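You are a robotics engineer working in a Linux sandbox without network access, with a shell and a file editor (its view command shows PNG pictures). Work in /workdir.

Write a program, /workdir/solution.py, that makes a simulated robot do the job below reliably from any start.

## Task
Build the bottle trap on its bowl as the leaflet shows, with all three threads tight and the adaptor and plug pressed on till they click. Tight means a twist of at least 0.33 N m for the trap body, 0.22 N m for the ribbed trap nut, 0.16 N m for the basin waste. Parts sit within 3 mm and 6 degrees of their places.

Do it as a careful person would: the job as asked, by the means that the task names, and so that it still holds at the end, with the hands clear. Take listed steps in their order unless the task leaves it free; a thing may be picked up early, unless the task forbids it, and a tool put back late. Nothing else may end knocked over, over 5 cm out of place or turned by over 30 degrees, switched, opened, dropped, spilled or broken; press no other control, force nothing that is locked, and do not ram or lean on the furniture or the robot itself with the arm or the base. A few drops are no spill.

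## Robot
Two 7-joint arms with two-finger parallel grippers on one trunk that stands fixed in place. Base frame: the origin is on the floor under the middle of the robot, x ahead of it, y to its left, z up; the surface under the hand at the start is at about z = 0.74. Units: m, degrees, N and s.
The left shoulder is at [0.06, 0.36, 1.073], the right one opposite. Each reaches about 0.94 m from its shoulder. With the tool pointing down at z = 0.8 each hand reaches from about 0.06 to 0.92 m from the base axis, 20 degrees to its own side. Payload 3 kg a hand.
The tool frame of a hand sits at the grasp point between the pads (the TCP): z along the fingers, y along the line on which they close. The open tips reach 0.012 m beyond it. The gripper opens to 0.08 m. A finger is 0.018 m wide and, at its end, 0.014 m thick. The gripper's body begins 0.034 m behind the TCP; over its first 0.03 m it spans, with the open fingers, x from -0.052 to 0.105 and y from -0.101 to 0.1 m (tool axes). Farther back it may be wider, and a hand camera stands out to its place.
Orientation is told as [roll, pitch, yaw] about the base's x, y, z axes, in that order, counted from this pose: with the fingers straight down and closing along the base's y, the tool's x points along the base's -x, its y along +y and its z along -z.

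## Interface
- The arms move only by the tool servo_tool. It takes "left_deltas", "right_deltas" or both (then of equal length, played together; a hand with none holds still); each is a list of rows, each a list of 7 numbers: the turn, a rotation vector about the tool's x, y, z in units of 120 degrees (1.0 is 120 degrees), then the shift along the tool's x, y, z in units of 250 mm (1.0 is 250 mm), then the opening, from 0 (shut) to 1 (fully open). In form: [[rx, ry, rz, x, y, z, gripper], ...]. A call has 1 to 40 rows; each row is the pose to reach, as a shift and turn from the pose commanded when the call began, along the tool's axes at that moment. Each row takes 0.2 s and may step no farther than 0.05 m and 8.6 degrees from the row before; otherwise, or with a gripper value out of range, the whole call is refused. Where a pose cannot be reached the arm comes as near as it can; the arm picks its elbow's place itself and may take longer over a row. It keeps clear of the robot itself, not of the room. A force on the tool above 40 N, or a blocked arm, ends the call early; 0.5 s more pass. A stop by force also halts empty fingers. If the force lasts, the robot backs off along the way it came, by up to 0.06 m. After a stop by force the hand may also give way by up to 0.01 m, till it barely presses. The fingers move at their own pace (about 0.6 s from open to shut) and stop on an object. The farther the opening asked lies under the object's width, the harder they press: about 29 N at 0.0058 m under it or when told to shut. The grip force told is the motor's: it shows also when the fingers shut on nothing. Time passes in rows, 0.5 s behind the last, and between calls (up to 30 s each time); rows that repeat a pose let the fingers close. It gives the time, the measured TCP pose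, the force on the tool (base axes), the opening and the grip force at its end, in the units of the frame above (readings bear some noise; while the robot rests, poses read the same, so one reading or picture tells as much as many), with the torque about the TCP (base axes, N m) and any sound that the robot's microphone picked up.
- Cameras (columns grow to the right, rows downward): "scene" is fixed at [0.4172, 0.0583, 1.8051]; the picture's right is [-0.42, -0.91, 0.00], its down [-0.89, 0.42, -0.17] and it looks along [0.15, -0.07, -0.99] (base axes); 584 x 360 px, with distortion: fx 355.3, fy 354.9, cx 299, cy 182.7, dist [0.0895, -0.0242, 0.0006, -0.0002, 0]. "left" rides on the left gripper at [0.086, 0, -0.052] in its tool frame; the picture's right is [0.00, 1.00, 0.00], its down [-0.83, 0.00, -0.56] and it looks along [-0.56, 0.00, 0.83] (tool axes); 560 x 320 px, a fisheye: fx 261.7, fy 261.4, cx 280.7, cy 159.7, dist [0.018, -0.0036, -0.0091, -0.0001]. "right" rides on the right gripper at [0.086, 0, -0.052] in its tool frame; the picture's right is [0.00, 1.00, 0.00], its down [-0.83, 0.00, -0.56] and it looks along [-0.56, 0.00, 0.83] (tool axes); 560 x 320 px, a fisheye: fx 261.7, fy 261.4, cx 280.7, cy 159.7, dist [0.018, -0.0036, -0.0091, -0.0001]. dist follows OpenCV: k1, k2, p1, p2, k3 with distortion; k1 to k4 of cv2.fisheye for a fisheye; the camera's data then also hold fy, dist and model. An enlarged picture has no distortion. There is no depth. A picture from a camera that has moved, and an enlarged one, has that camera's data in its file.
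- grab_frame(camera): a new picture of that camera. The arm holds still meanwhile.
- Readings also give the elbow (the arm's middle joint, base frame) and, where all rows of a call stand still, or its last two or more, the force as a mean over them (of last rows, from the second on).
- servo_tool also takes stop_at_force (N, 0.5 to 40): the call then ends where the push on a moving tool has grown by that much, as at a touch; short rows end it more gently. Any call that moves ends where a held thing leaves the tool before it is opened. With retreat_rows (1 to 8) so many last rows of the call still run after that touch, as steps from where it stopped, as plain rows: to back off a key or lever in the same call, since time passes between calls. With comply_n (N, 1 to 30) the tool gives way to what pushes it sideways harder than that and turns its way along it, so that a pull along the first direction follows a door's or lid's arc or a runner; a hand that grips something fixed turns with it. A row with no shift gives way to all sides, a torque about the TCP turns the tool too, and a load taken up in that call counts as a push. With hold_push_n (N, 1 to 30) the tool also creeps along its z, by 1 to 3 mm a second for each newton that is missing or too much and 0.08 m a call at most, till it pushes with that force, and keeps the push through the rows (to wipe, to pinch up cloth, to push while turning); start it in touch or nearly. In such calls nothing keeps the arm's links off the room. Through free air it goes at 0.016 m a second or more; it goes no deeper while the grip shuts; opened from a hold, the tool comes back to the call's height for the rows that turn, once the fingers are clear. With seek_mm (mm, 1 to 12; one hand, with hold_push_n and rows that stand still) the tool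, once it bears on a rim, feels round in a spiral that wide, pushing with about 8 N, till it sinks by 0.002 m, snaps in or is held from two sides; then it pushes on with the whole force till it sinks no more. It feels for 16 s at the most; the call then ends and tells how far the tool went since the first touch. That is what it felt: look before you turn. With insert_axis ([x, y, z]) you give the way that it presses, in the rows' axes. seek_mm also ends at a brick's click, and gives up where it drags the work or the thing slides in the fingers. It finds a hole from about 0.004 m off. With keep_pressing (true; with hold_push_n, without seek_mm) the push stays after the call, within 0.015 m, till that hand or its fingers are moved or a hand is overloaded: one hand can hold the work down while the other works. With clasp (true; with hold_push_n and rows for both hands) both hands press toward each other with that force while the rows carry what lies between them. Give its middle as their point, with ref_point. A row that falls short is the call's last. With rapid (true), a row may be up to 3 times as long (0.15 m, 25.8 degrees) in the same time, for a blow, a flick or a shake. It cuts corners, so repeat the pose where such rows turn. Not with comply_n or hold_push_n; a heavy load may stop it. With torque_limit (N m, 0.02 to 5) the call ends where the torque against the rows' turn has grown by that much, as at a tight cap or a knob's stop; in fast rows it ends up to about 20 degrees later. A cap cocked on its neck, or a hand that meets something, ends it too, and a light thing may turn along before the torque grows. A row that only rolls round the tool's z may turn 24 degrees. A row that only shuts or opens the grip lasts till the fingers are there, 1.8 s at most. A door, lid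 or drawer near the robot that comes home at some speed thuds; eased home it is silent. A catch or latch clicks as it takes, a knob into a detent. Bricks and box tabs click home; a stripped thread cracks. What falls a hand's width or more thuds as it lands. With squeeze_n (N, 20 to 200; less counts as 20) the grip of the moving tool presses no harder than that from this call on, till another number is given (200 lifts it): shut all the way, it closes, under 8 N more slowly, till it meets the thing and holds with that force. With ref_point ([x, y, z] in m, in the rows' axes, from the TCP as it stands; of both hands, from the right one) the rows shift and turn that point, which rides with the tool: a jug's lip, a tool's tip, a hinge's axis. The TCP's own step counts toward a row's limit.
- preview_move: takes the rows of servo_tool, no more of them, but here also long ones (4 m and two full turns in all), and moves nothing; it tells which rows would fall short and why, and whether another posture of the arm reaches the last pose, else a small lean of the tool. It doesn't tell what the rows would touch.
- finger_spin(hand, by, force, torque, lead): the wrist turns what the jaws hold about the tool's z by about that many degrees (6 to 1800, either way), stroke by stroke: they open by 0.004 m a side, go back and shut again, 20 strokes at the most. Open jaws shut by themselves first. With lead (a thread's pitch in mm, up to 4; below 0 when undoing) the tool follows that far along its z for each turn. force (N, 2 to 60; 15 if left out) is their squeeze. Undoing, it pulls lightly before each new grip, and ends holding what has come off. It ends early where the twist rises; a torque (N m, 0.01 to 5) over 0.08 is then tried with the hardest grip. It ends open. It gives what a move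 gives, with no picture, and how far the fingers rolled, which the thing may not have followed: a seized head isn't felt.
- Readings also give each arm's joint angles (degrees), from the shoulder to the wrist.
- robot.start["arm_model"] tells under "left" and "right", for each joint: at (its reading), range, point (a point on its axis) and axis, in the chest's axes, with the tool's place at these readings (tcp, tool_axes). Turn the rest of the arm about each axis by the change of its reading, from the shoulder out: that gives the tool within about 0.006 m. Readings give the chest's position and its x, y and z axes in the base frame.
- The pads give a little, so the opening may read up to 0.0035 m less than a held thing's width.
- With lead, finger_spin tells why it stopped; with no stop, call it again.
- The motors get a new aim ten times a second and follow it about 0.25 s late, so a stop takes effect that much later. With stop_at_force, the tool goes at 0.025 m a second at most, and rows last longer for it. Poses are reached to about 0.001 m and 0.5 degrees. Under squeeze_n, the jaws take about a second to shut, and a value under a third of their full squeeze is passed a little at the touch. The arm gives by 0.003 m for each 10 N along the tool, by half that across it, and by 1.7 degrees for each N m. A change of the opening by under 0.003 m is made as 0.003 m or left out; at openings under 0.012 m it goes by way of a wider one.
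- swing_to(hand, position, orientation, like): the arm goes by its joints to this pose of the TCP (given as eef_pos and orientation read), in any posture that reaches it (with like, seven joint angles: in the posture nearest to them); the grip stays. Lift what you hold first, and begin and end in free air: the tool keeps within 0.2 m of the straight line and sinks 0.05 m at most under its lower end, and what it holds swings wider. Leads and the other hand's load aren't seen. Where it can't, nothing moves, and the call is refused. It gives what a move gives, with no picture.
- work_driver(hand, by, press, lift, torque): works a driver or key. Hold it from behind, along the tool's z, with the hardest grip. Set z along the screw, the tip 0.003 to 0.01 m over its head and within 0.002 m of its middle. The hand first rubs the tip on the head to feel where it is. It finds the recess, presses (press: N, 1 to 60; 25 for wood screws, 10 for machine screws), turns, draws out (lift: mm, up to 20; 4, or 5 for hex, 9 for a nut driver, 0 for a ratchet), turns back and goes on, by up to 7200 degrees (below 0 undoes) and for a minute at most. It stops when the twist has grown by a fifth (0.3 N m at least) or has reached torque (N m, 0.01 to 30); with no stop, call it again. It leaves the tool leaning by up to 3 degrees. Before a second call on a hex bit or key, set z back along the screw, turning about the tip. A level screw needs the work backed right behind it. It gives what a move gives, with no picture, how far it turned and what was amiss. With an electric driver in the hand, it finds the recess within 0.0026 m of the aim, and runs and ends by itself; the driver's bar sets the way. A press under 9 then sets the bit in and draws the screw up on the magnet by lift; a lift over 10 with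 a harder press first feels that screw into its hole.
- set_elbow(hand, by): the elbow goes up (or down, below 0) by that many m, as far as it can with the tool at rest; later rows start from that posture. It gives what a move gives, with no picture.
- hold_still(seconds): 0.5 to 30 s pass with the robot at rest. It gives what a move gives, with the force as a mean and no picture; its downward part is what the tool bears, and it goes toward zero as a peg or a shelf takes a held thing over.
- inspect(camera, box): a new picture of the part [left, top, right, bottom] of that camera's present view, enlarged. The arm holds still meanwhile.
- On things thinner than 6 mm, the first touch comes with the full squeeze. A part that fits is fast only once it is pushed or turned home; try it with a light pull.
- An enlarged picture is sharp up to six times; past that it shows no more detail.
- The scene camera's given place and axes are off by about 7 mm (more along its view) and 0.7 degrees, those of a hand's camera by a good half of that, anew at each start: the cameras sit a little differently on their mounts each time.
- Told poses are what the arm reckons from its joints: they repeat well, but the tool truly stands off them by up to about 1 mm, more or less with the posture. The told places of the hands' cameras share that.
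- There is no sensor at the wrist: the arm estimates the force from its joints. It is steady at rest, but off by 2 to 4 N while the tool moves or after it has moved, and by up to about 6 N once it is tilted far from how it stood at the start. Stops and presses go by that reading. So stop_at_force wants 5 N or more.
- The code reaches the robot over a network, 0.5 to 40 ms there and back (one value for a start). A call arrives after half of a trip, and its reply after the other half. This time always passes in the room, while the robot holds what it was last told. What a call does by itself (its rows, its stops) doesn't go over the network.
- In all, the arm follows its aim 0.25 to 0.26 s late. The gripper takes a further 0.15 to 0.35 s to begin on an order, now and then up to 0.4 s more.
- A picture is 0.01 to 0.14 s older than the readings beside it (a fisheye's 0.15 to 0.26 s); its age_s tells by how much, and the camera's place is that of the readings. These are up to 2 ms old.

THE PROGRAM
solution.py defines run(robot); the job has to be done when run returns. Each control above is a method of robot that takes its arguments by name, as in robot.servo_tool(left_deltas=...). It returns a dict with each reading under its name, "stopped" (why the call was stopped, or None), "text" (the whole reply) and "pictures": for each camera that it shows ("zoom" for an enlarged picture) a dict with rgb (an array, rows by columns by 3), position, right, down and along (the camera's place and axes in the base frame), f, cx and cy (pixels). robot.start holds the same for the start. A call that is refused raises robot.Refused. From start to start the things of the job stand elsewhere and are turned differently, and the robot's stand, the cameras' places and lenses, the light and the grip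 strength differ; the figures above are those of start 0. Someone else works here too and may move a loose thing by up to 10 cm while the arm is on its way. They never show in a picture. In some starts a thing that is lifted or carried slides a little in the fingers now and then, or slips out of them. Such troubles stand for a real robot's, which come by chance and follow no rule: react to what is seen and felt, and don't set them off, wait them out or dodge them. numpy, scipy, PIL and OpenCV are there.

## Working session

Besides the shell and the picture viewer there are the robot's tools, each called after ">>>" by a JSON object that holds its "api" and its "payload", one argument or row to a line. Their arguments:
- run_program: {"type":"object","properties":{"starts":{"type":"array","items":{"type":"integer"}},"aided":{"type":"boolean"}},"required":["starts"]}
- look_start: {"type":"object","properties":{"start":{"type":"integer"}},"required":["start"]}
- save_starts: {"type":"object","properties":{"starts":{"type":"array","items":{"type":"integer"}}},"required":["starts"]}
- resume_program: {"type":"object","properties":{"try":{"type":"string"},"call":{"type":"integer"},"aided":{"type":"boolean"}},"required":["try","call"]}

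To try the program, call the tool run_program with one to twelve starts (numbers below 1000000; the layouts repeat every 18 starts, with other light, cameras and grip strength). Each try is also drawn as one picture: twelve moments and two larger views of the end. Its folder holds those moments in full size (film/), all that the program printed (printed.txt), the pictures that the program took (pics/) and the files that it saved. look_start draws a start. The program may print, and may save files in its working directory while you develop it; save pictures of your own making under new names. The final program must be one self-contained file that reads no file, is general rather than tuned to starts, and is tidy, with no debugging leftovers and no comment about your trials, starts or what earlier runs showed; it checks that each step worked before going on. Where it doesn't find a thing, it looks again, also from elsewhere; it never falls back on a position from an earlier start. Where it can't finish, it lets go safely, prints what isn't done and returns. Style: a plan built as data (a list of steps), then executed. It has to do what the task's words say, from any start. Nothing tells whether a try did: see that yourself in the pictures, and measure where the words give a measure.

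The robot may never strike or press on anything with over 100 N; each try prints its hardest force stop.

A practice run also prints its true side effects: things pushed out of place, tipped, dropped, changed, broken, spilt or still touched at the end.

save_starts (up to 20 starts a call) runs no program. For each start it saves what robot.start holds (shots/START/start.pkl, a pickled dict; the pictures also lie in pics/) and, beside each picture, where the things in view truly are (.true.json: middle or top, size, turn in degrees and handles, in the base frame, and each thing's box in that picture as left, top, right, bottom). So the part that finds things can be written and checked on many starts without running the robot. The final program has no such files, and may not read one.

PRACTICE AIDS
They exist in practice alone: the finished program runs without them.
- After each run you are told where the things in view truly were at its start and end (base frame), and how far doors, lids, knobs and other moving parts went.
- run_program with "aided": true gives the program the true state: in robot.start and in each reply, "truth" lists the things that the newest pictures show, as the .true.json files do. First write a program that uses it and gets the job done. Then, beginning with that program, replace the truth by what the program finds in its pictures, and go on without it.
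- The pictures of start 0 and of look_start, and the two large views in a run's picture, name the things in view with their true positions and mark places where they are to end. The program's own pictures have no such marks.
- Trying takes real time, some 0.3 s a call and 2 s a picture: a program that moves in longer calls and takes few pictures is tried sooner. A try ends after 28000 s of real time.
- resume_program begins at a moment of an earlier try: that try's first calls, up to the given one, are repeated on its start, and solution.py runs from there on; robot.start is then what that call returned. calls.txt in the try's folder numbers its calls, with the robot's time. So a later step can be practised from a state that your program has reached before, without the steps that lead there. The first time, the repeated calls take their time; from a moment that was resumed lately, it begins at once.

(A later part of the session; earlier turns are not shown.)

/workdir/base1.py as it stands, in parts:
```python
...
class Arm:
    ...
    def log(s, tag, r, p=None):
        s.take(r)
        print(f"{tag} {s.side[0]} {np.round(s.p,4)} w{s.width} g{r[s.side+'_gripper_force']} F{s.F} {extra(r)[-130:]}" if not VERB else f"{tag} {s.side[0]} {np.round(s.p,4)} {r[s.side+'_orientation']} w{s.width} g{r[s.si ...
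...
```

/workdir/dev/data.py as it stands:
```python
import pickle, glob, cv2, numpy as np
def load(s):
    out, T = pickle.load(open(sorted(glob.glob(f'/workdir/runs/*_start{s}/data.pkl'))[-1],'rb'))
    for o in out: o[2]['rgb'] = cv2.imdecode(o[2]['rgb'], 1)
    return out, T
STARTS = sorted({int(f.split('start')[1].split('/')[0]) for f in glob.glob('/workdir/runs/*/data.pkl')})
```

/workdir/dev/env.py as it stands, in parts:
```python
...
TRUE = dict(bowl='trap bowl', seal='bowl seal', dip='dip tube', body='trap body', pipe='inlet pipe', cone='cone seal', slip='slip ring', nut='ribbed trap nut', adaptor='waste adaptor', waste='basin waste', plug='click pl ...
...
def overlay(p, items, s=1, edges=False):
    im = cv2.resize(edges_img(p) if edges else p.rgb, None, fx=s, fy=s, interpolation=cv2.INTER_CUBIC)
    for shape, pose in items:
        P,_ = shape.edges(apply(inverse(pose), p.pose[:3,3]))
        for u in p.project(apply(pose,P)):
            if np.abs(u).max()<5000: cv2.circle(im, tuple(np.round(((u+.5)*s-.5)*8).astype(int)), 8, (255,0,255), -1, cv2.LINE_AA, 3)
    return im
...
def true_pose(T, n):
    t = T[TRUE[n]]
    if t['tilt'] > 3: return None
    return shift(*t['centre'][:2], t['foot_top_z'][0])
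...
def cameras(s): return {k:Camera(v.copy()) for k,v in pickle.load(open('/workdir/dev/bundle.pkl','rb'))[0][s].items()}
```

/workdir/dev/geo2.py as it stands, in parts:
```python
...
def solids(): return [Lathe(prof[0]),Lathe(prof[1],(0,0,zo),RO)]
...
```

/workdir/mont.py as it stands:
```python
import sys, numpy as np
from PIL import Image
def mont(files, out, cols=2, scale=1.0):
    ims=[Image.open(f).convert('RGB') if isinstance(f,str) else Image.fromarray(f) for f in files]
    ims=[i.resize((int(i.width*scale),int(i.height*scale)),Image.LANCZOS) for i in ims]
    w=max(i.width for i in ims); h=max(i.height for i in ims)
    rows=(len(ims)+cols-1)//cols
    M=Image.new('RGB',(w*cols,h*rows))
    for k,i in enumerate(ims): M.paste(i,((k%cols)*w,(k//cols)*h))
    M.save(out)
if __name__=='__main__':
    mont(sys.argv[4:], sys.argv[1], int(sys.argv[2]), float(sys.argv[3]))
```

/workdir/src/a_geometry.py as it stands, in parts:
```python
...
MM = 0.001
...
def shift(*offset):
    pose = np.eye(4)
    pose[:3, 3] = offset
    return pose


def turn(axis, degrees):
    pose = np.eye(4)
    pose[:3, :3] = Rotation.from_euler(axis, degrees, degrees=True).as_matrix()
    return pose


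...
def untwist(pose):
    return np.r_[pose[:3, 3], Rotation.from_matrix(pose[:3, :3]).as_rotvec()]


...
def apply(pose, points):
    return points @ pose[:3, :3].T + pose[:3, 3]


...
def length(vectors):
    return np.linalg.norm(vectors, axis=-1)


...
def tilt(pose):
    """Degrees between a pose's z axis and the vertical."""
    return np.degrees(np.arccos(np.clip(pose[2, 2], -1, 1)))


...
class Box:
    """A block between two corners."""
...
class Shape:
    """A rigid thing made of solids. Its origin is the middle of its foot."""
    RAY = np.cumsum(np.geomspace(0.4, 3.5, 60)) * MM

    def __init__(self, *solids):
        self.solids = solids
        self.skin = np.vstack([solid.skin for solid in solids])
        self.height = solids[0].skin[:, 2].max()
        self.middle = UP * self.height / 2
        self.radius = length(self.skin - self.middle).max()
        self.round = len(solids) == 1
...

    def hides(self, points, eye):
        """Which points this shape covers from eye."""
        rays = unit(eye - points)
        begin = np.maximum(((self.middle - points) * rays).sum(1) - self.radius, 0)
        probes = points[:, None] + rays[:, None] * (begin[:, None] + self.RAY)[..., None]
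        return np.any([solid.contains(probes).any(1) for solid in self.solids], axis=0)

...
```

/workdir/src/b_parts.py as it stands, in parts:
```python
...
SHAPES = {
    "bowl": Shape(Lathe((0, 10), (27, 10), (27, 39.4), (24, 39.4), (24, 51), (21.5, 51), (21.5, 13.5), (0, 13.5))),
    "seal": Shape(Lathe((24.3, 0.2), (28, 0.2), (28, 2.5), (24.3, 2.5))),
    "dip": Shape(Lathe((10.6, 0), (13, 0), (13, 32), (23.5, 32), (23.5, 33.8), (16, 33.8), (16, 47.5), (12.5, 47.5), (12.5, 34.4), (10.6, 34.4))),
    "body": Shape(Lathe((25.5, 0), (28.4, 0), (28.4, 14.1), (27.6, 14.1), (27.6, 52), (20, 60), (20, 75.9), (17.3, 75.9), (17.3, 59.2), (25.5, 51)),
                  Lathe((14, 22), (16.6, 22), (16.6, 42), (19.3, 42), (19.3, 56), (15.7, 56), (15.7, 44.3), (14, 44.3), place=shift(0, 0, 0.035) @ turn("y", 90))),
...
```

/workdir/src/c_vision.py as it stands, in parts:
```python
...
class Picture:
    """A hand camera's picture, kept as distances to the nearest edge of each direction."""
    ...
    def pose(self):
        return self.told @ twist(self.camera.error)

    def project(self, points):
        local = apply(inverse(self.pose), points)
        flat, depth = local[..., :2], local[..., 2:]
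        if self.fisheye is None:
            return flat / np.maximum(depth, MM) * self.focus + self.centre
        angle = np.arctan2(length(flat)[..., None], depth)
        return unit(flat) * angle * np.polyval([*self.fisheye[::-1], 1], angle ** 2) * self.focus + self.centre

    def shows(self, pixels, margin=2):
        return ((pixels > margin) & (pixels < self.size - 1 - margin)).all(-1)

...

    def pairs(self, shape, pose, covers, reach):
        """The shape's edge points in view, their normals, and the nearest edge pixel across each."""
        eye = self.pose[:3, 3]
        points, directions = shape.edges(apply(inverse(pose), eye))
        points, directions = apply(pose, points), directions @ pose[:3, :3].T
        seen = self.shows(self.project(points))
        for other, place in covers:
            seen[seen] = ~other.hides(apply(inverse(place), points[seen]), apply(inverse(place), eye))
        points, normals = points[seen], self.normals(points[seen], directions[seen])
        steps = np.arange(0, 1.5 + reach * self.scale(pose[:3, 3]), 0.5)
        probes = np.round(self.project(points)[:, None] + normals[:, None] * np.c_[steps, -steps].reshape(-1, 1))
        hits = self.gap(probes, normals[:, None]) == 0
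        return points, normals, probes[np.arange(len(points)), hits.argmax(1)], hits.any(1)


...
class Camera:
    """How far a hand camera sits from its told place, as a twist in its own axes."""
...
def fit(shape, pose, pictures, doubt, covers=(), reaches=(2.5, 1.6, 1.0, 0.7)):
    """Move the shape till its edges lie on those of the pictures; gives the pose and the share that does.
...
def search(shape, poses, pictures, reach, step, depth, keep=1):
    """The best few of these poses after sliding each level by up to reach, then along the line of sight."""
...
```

View /workdir/view/a.png

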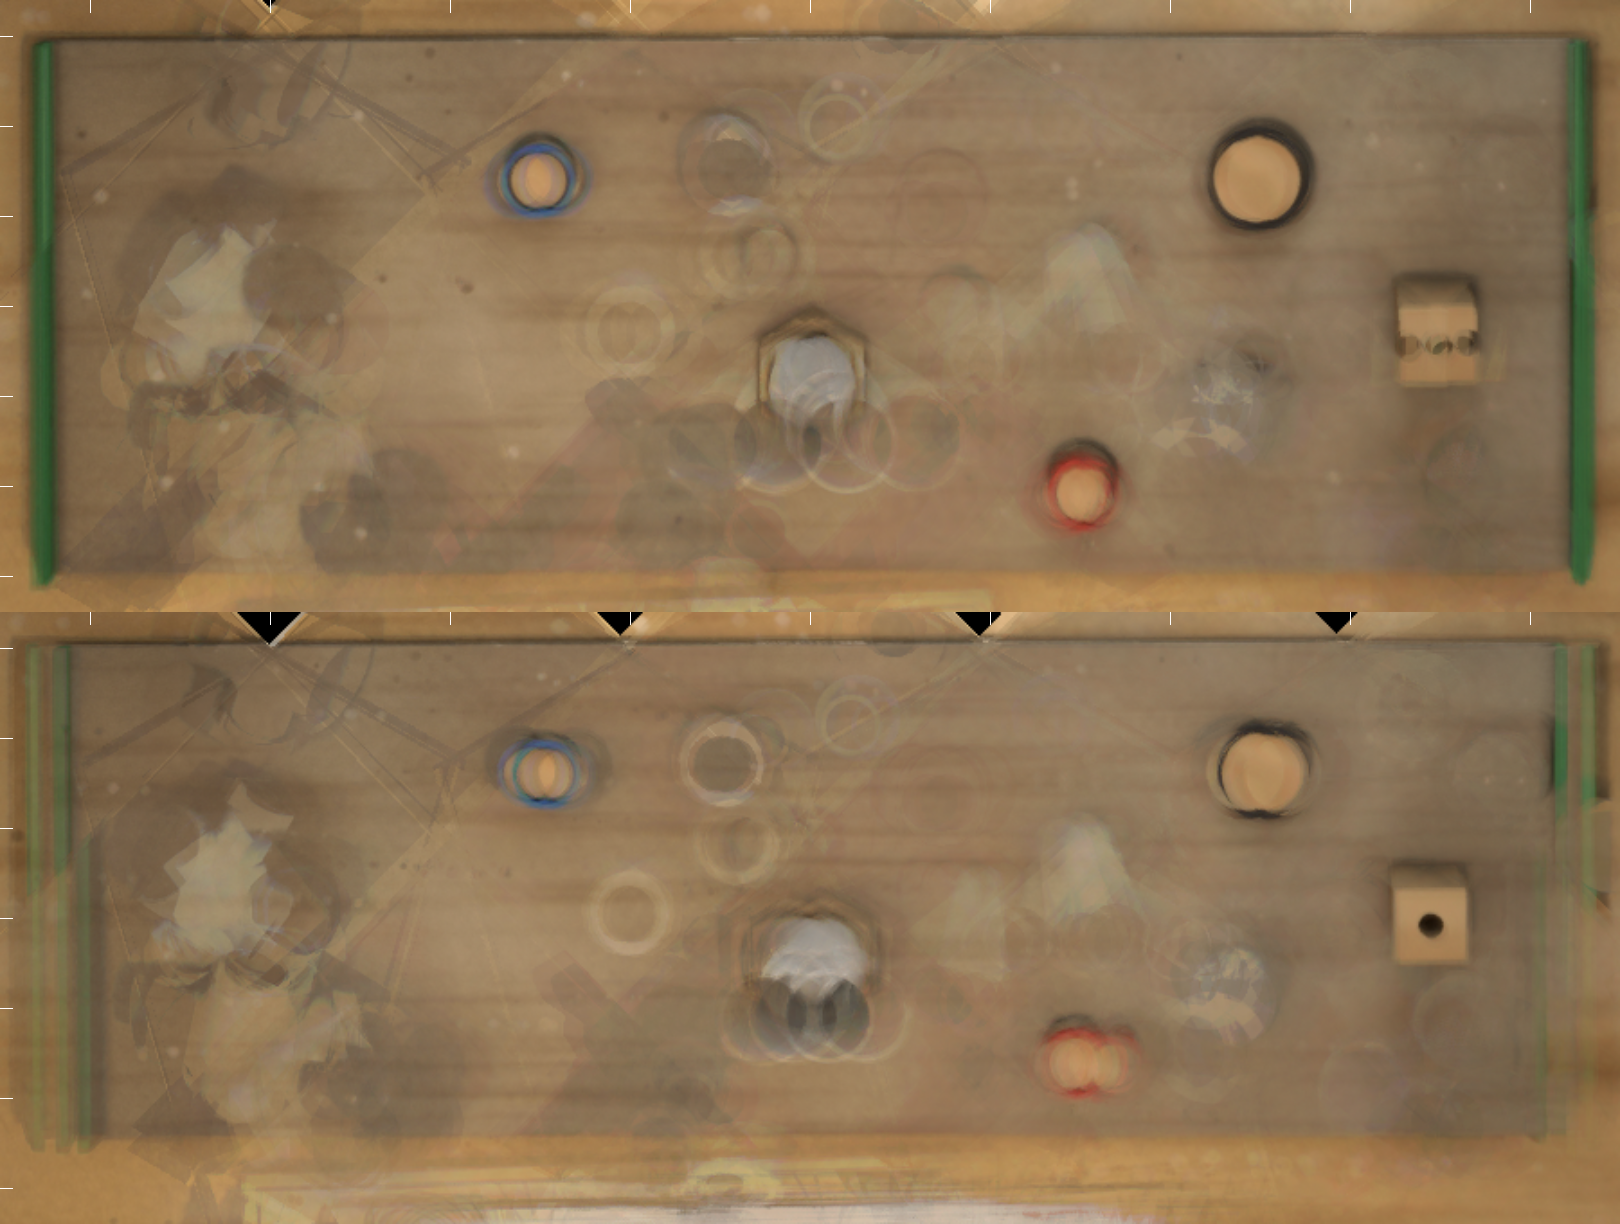

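```bash
cd /workdir; cat >> src/b_parts.py <<'E'

PUCKS = {"seal": ((-110, 250), 25.8, 22.4), "cone": ((-110, -150), 17.8, 15), "slip": ((60, 150), 17.8, 15)}
BOARD = Shape(Box((-183, -430, -12), (113, 430, 0)), Box((-183, 423, 0), (113, 430, 9)), Box((-183, -430, 0), (113, -423, 9)),
              Box((-50, 325, 0), (-10, 365, 27)))
LEAFLET = Shape(Box((0, -210, 0), (3, 210, 326), place=turn("y", 36)))
E
sed -i 's/np.geomspace(0.4, 3.5, 60)/np.geomspace(0.4, 4.5, 64)/' src/a_geometry.py
cat >> src/c_vision.py <<'E'
E
cat > dev/t4.py <<'E'
exec(open('/workdir/dev/env.py').read())
ims=[]
def best(shape, poses, pics, reach, step):
    c=[]
    for k in range(len(pics)):
        ps=pics[k:]+pics[:k]
        c+=[fit(shape,p,ps,(20,20,2,.3,.3,3),reaches=(10,7,5,4)) for p in search(shape,poses,ps,reach,step,0,2)]
    print('   ',np.array([x[1] for x in c]),end=' ')
    return max(c,key=lambda x:x[1])
for s in STARTS:
    o,T=load(s); cams=cameras(s) if len(sys.argv)>1 else {k:Camera(np.zeros(6)) for k in ('left','right')}; t=time.time()
    pics=[Picture(x[2],cams[x[1]]) for x in o if x[0]=='wide']
    b,q=best(BOARD,[shift(.63,0,.752)@turn('z',a) for a in (-6,-3,0,3,6)],pics,.22,.007)
    print(s,'board',(b[:3,3]-true_pose(T,'bowl')[:3,3])*1e3,np.degrees(untwist(b)[3:]),q)
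    l,q=best(LEAFLET,[b@shift(.18,0,-.012)@turn('z',a) for a in range(-9,10,3)],pics,.2,.007)
    L=T['bottle trap leaflet']; print(s,'leaf',(l[:3,3]-L['centre'])*1e3,np.degrees(untwist(l)[3:]),L['yaw']+90,q,time.time()-t)
    if s in (109,116): ims+=[overlay(p,[(BOARD,b),(LEAFLET,l)],1.4) for p in pics]
mont(ims,'/workdir/view/a.png',2,1)
E
python3 dev/t4.py; python3 dev/t4.py 1
```

```text
    [0.69 0.46 0.69 0.58] 109 board [-0.1   1.38 -3.45] [-0.45  0.36 -0.19] 0.6873597606581899
    [0.11 0.11 0.12 0.11] 109 leaf [  30.97   89.74 -138.83] [ -0.49   0.36 -10.97] -1.0 0.12171052631578948 1.7042770385742188
    [0.68 0.59 0.68 0.62] 111 board [-0.53  0.66 -5.59] [0.83 0.41 0.68] 0.6843525179856115
    [0.23 0.24 0.14 0.13] 111 leaf [  76.93 -124.18 -148.52] [ 1.02  0.37 -3.91] 2.0 0.24290220820189273 1.5435633659362793
    [0.48 0.51 0.51 0.49] 112 board [-1.05  0.76  3.26] [ 0.56 -0.11  0.04] 0.5129118432769367
    [0.08 0.11 0.15 0.18] 112 leaf [ 110.35   99.32 -132.1 ] [ 0.06 -0.06 -2.13] 0.0 0.1798780487804878 1.5158662796020508
    [0.66 0.6  0.65 0.66] 115 board [-4.05 -4.24 -5.4 ] [ 0.15  0.07 -0.5 ] 0.6609281437125748
    [0.14 0.21 0.1  0.09] 115 leaf [ -93.19 -163.2  -140.6 ] [-0.07  0.18 -0.8 ] 1.0 0.20615384615384616 1.505042314529419
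    [0.7  0.68 0.7  0.68] 116 board [ 1.37 -1.98 -4.02] [ 0.28  0.23 -0.06] 0.700074794315632
    [0.15 0.64 0.19 0.23] 116 leaf [ -91.46  -12.69 -135.28] [-0.29 -1.45  0.41] 3.0 0.637065637065637 1.548250675201416
    [0.65 0.5  0.65 0.5 ] 121 board [-2.21 -2.79 -4.54] [ 1.01 -0.62  0.22] 0.646843549862763
    [0.08 0.08 0.2  0.27] 121 leaf [  15.98    2.54 -129.23] [ 0.34 -0.99 -3.62] 2.0 0.26557377049180325 1.5529963970184326
    [0.66 0.5  0.65 0.5 ] 109 board [-3.19 -1.38 -4.65] [-0.26  0.28  0.22] 0.6551982049364248
    [0.22 0.38 0.08 0.08] 109 leaf [  57.5  -128.57 -142.86] [ 0.45 -0.37 -0.55] -1.0 0.38005390835579517 1.6432600021362305
    [0.74 0.65 0.74 0.65] 111 board [-5.86 -1.31 -3.68] [-0.33  0.6   0.03] 0.7374768089053804
    [0.21 0.22 0.17 0.12] 111 leaf [  78.93 -138.2  -131.96] [-0.82  0.07 -3.76] 2.0 0.2195945945945946 1.5168919563293457
    [0.62 0.56 0.62 0.56] 112 board [-5.8  -6.35  0.8 ] [-0.01  0.   -0.31] 0.6221198156682027
    [0.08 0.06 0.16 0.18] 112 leaf [ 113.83   95.03 -139.05] [-1.3   0.14 -4.4 ] 0.0 0.18394648829431437 1.5142474174499512
    [0.68 0.49 0.68 0.67] 115 board [-1.55  0.36 -4.45] [0.18 0.29 0.39] 0.6811377245508982
    [0.24 0.23 0.12 0.15] 115 leaf [ -88.01 -155.8  -141.51] [-0.31  0.51 -0.2 ] 1.0 0.23853211009174313 1.5382800102233887
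    [0.69 0.64 0.69 0.64] 116 board [-0.68  1.59 -6.53] [0.13 0.22 0.32] 0.6933433059087509
    [0.41 0.43 0.36 0.36] 116 leaf [ -77.51  -15.02 -148.1 ] [-1.52 -0.45 -1.91] 3.0 0.4261168384879725 1.5266072750091553
    [0.66 0.54 0.66 0.54] 121 board [-3.99 -3.23 -3.07] [ 0.55 -0.73  0.18] 0.6575091575091575
    [0.08 0.08 0.21 0.21] 121 leaf [ 146.01  247.93 -132.82] [ 0.54 -0.81  0.2 ] 2.0 0.20863309352517986 1.503575086593628
```

View /workdir/view/a.png

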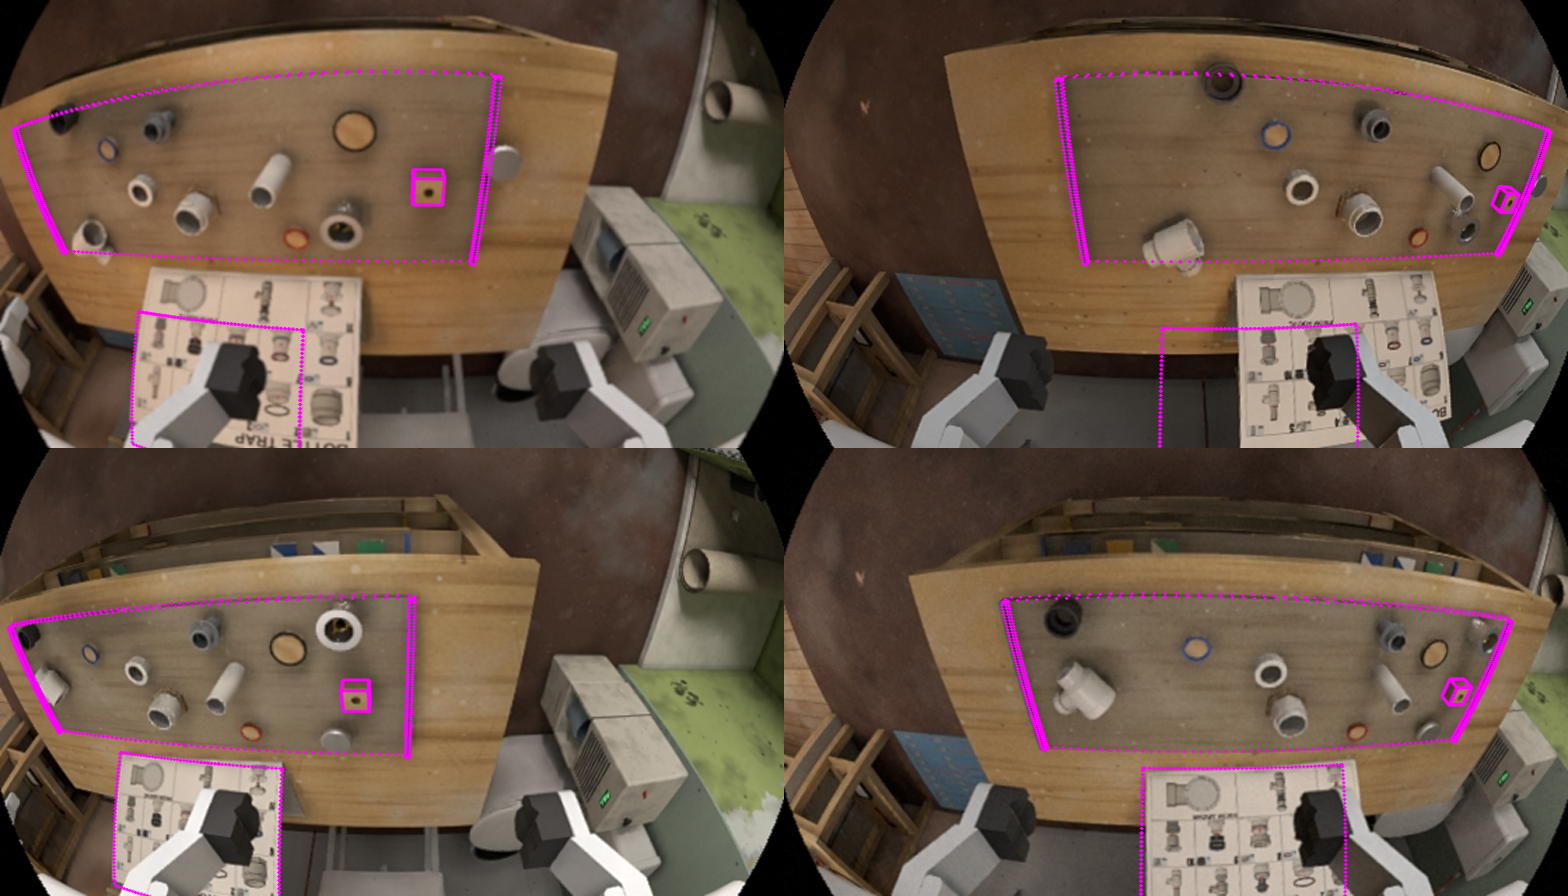

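```bash
cd /workdir; cat > dev/t5.py <<'E'
exec(open('/workdir/dev/env.py').read())
ims=[]
for s in (109,112):
    o,T=load(s); cams=cameras(s)
    pics=[Picture(x[2],cams[x[1]]) for x in o if x[0]=='wide']
    L=T['bottle trap leaflet']; l=shift(*L['centre'][:2],.74)@turn('z',L['yaw']+90)@shift(-.0965,0,0)
    ims+=[overlay(p,[(LEAFLET,l)],2.2,True)[300:,x0:x0+560] for p,x0 in zip(pics,(100,650))]
mont(ims,'/workdir/view/a.png',2,1)
E
python3 dev/t5.py
```

```text
(no output)
```

View /workdir/view/a.png

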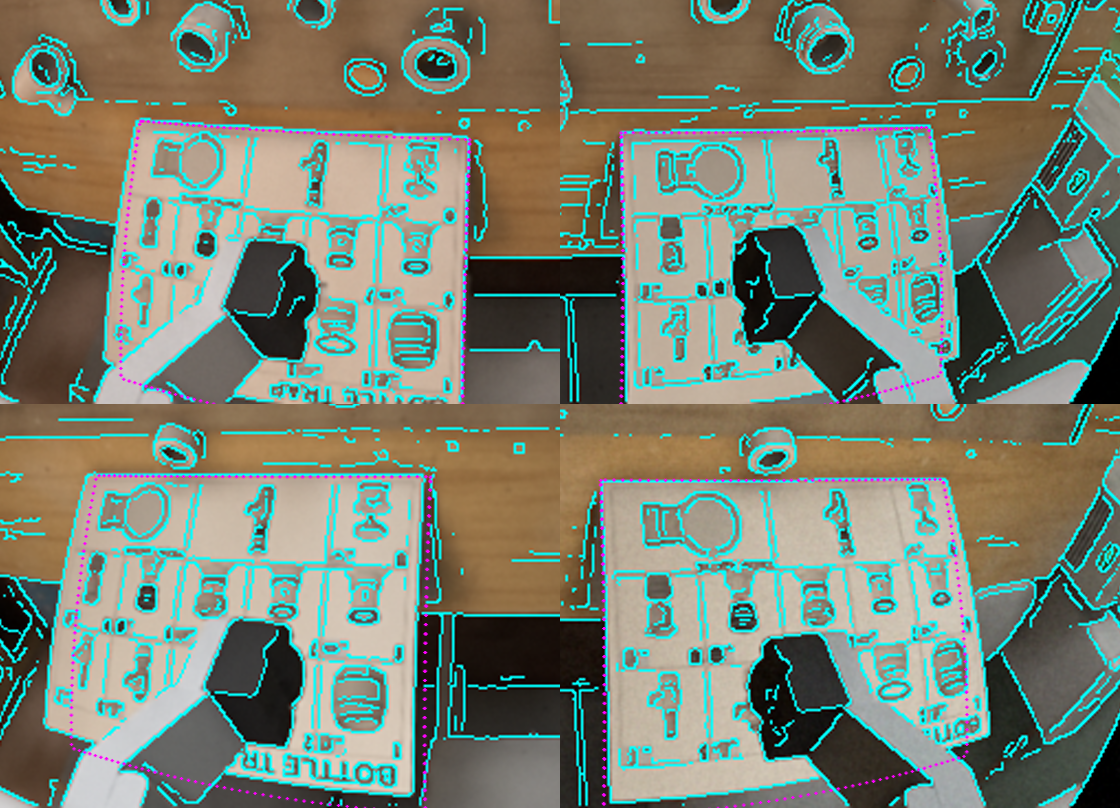

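```bash
cd /workdir; cat > dev/t5.py <<'E'
exec(open('/workdir/dev/env.py').read())
D=[]
for s in STARTS:
    o,T=load(s); cams=cameras(s); L=T['bottle trap leaflet']
    D.append(([Picture(x[2],cams[x[1]]) for x in o if x[0]=='wide'],shift(*L['centre'][:2],.74)@turn('z',L['yaw']+90)@shift(-.0965,0,0)))
for lean in (24,27,30,33):
  for ln in (285,297,310):
    S=Shape(Box((0,-210,0),(1,210,ln),place=turn('y',lean)))
    r=[fit(S,l,p,(10,10,.2,.05,.05,2),reaches=(8,5,4,3)) for p,l in D]
    print(lean,ln,np.mean([x[1] for x in r]).round(2),np.mean([x[0][:3,3]-d[1][:3,3] for x,d in zip(r,D)],0)*1e3,end=' | ')
  print()
E
python3 dev/t5.py
```

```text
24 285 0.37 [-2.41 -0.54 -0.08] | 24 297 0.44 [ 0.24 -0.95  0.02] | 24 310 0.4 [-2.39 -0.37 -0.09] | 
27 285 0.42 [-2.47 -0.79 -0.11] | 27 297 0.49 [-0.72 -0.75 -0.15] | 27 310 0.45 [-2.42 -0.81 -0.12] | 
30 285 0.5 [-3.67  0.44  0.1 ] | 30 297 0.54 [-3.56  0.37  0.16] | 30 310 0.57 [-5.12  0.69 -0.16] | 
33 285 0.46 [-3.56 -0.04  0.1 ] | 33 297 0.5 [-3.52 -0.02  0.2 ] | 33 310 0.53 [-3.93  0.09 -0.3 ] | 
```

```bash
cd /workdir; sed -i 's/^LEAFLET = .*/LEAFLET = Shape(Box((0, -210, 0), (1, 210, 305), place=turn("y", 30)))/' src/b_parts.py
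python3 - <<'E'
s=open('/workdir/src/c_vision.py').read()
s=s.replace('''    def pairs(''','''    def busy_spots(self, height):
        """Places on that level where the picture has edges of all directions close together."""
        eye = self.pose[:3, 3]
        scale = self.focus * -self.pose[2, 2] / (eye[2] - height)
        edges = [cv2.resize(np.float32(layer == 0), None, fx=0.25, fy=0.25, interpolation=cv2.INTER_AREA)
                 for layer in self.distance]
        busy = np.percentile([cv2.GaussianBlur(layer, (0, 0), 4.5 * MM * scale) for layer in edges], 20, axis=0) * scale
        rows, columns = np.nonzero((busy == maximum_filter(busy, int(10 * MM * scale))) & (busy > BUSY))
        rays = np.c_[(4 * np.c_[columns, rows] + 1.5 - self.centre) / self.focus, np.ones(len(rows))] @ self.pose[:3, :3].T
        return eye + rays * (height - eye[2]) / rays[:, 2:], busy[rows, columns]

    def tint(self, points):
        """Lightness, redness and blueness at these points, each against the picture's usual colour."""
        u, v = np.clip(self.project(points), 0, self.size - 1).astype(int).T
        colour = np.log(self.rgb[v, u] + 5.0) - np.log(np.median(self.rgb[::8, ::8], (0, 1)) + 5.0)
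        return np.median(colour @ [[0.33, 1, 0], [0.33, -1, -1], [0.33, 0, 1]], 0)

    def pairs(''')
open('/workdir/src/c_vision.py','w').write(s)
s=open('/workdir/src/a_geometry.py').read()
s=s.replace('''    def hides(self''','''    def resting(self, leaning):
        """Poses on a level surface through the origin: each stable one, and with leaning also slanted ones."""
        radii, heights = self.solids[0].section.T

        def stance(slant):
            return np.max(radii * np.sin(np.radians(slant)) - (heights - self.middle[2]) * np.cos(np.radians(slant)))

        slants = [0, 180] + [a for a in range(1, 180) if stance(a - 1) > stance(a) <= stance(a + 1)] + leaning
        poses = []
        for slant in slants:
            rolls = [0] if self.round or slant in (0, 180) else [-80, 80]
            for bearing in range(0, 360, 360 if self.round and slant in (0, 180) else 15):
                poses += [shift(0, 0, stance(slant)) @ turn("z", bearing) @ turn("y", slant) @ turn("z", roll)
                          @ shift(*-self.middle) for roll in rolls]
        return poses

    def hides(self''')
open('/workdir/src/a_geometry.py','w').write(s)
E
echo "BUSY=3" >> dev/env.py
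sed -i 's/for a in range(-9,10,3)\],pics,.2,.007)/for a in range(-9,10,3)],pics,.16,.007)/; s/b@shift(.18,0,-.012)/b@shift(.15,0,-.012)/' dev/t4.py; python3 dev/t4.py | grep leaf
cat > dev/t6.py <<'E'
exec(open('/workdir/dev/env.py').read())
for n,S in SHAPES.items(): print(n,sorted({round(tilt(p)) for p in S.resting([])}),len(S.resting([])),end='; ')
print()
tint={}
for s in STARTS:
    o,T=load(s); cams=cameras(s); pics=[Picture(x[2],cams[x[1]]) for x in o if x[0]=='tile']; t=time.time()
    spots=[p.busy_spots(.775) for p in pics]; print(s,'spots',[len(x[0]) for x in spots],[(x[1]>8).sum() for x in spots],round(time.time()-t,2)); line=''
    for n,tn in TRUE.items():
        c=np.array(T[tn]['centre']); v=[]
        for p,(P,b) in zip(pics,spots):
            if p.shows(p.project(c),45):
                d=length(p.project(P)-p.project(c))/p.scale(c)*1e3; k=d.argmin(); v.append((d[k],b[k]))
                tp=true_pose(T,n); tint.setdefault(n,[]).append(p.tint(apply(tp,SHAPES[n].skin) if tp is not None else c+np.random.randn(50,3)*.01))
        v=np.array(v).reshape(-1,2); line+=f"{n} {len(v)}:"+(f"{v[:,0].max():.0f}mm/{v[:,1].min():.0f} " if len(v) else ' ')
    print('   ',line)
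for n,v in tint.items(): print(n,np.min(v,0),np.max(v,0))
E
python3 dev/t6.py
```

```text
    [0.15 0.16 0.16 0.1 ] 109 leaf [ -31.74 -108.87 -140.74] [-1.55  0.1  -3.44] -1.0 0.15955056179775282 1.3765428066253662
    [0.23 0.37 0.11 0.2 ] 111 leaf [  20.38  -85.59 -121.78] [2.19 0.69 3.23] 2.0 0.36830357142857145 1.255385398864746
    [0.14 0.15 0.18 0.2 ] 112 leaf [ -12.03  120.07 -151.77] [-0.57 -0.47 -6.78] 0.0 0.20169851380042464 1.3148620128631592
    [0.15 0.1  0.22 0.17] 115 leaf [-193.97  -32.05 -150.5 ] [-3.33 -0.74 -8.54] 1.0 0.2159827213822894 1.2662756443023682
    [0.18 0.75 0.36 0.36] 116 leaf [ -84.13  -14.55 -142.81] [-1.    0.45  0.89] 3.0 0.75 1.3616297245025635
    [0.16 0.34 0.04 0.04] 121 leaf [   6.26    3.64 -117.05] [-0.92 -1.53 -4.05] 2.0 0.34068627450980393 1.376676321029663
bowl [0, 90, 180] 26; seal [0, 90, 180] 26; dip [0, 72, 118, 180] 50; body [0, 91, 180] 96; pipe [0, 90, 180] 26; cone [0, 180] 2; slip [0, 90, 180] 26; nut [0, 90, 180] 26; adaptor [0, 81, 180] 26; waste [0, 79, 180] 26; plug [0, 50, 180] 26; 
109 spots [12, 15, 14, 15, 15, 17, 12, 12, 13, 13] [np.int64(7), np.int64(9), np.int64(12), np.int64(14), np.int64(14), np.int64(7), np.int64(5), np.int64(10), np.int64(11), np.int64(11)] 0.06
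    bowl 4:16mm/26 seal 3:19mm/12 dip 2:9mm/30 body 3:43mm/15 pipe 4:39mm/14 cone 3:15mm/17 slip 4:87mm/15 nut 4:12mm/17 adaptor 2:13mm/30 waste 4:20mm/23 plug 2:16mm/16 
111 spots [12, 16, 16, 14, 15, 13, 13, 15, 11, 18] [np.int64(10), np.int64(10), np.int64(14), np.int64(12), np.int64(10), np.int64(8), np.int64(6), np.int64(13), np.int64(7), np.int64(13)] 0.05
    bowl 4:24mm/25 seal 4:24mm/16 dip 2:25mm/33 body 0: pipe 2:38mm/32 cone 4:38mm/18 slip 4:109mm/16 nut 4:22mm/16 adaptor 4:33mm/19 waste 3:14mm/27 plug 3:20mm/9 
112 spots [11, 12, 13, 18, 13, 12, 14, 14, 13, 15] [np.int64(8), np.int64(5), np.int64(11), np.int64(14), np.int64(10), np.int64(5), np.int64(9), np.int64(11), np.int64(9), np.int64(12)] 0.05
    bowl 4:12mm/23 seal 3:18mm/14 dip 2:10mm/29 body 4:32mm/18 pipe 4:36mm/11 cone 3:9mm/18 slip 4:42mm/15 nut 3:62mm/16 adaptor 3:16mm/32 waste 3:21mm/24 plug 3:28mm/12 
115 spots [10, 14, 16, 14, 12, 11, 16, 12, 10, 13] [np.int64(8), np.int64(9), np.int64(14), np.int64(12), np.int64(10), np.int64(7), np.int64(9), np.int64(11), np.int64(8), np.int64(12)] 0.05
    bowl 4:51mm/26 seal 3:21mm/15 dip 4:25mm/21 body 4:34mm/17 pipe 4:39mm/13 cone 3:12mm/18 slip 4:25mm/15 nut 1:5mm/26 adaptor 4:20mm/25 waste 4:16mm/28 plug 2:24mm/12 
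116 spots [13, 17, 18, 18, 16, 12, 16, 10, 13, 12] [np.int64(8), np.int64(8), np.int64(16), np.int64(16), np.int64(13), np.int64(5), np.int64(9), np.int64(9), np.int64(10), np.int64(10)] 0.06
    bowl 4:12mm/27 seal 3:17mm/14 dip 2:10mm/29 body 4:28mm/13 pipe 4:51mm/16 cone 3:11mm/17 slip 4:119mm/15 nut 4:70mm/20 adaptor 2:14mm/33 waste 2:5mm/27 plug 4:31mm/10 
121 spots [14, 17, 18, 14, 19, 14, 11, 14, 14, 18] [np.int64(10), np.int64(11), np.int64(16), np.int64(12), np.int64(17), np.int64(5), np.int64(8), np.int64(11), np.int64(10), np.int64(13)] 0.05
    bowl 4:53mm/22 seal 3:16mm/14 dip 5:39mm/21 body 4:31mm/16 pipe 4:37mm/13 cone 3:14mm/17 slip 4:19mm/14 nut 3:16mm/18 adaptor 4:34mm/21 waste 3:19mm/21 plug 4:39mm/13 
bowl [-0.18 -0.14  0.13] [ 0.3  -0.05  0.22]
seal [-1.02 -0.07  0.06] [-0.69 -0.01  0.19]
dip [-1.26 -0.12  0.18] [-0.08 -0.07  0.25]
body [ 0.21 -0.18  0.15] [ 0.57 -0.08  0.31]
pipe [-0.04 -0.16  0.15] [ 0.41 -0.08  0.26]
cone [-0.28 -0.5   0.25] [-0.17 -0.07  0.72]
slip [-0.47  0.11 -0.03] [0.04 0.79 0.1 ]
nut [-0.3  -0.14  0.07] [ 0.56 -0.03  0.24]
adaptor [-1.13 -0.13  0.15] [-0.6  -0.05  0.28]
waste [-0.38 -0.12  0.13] [ 0.23 -0.06  0.25]
plug [-0.3  -0.18  0.16] [ 0.63 -0.07  0.35]
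```

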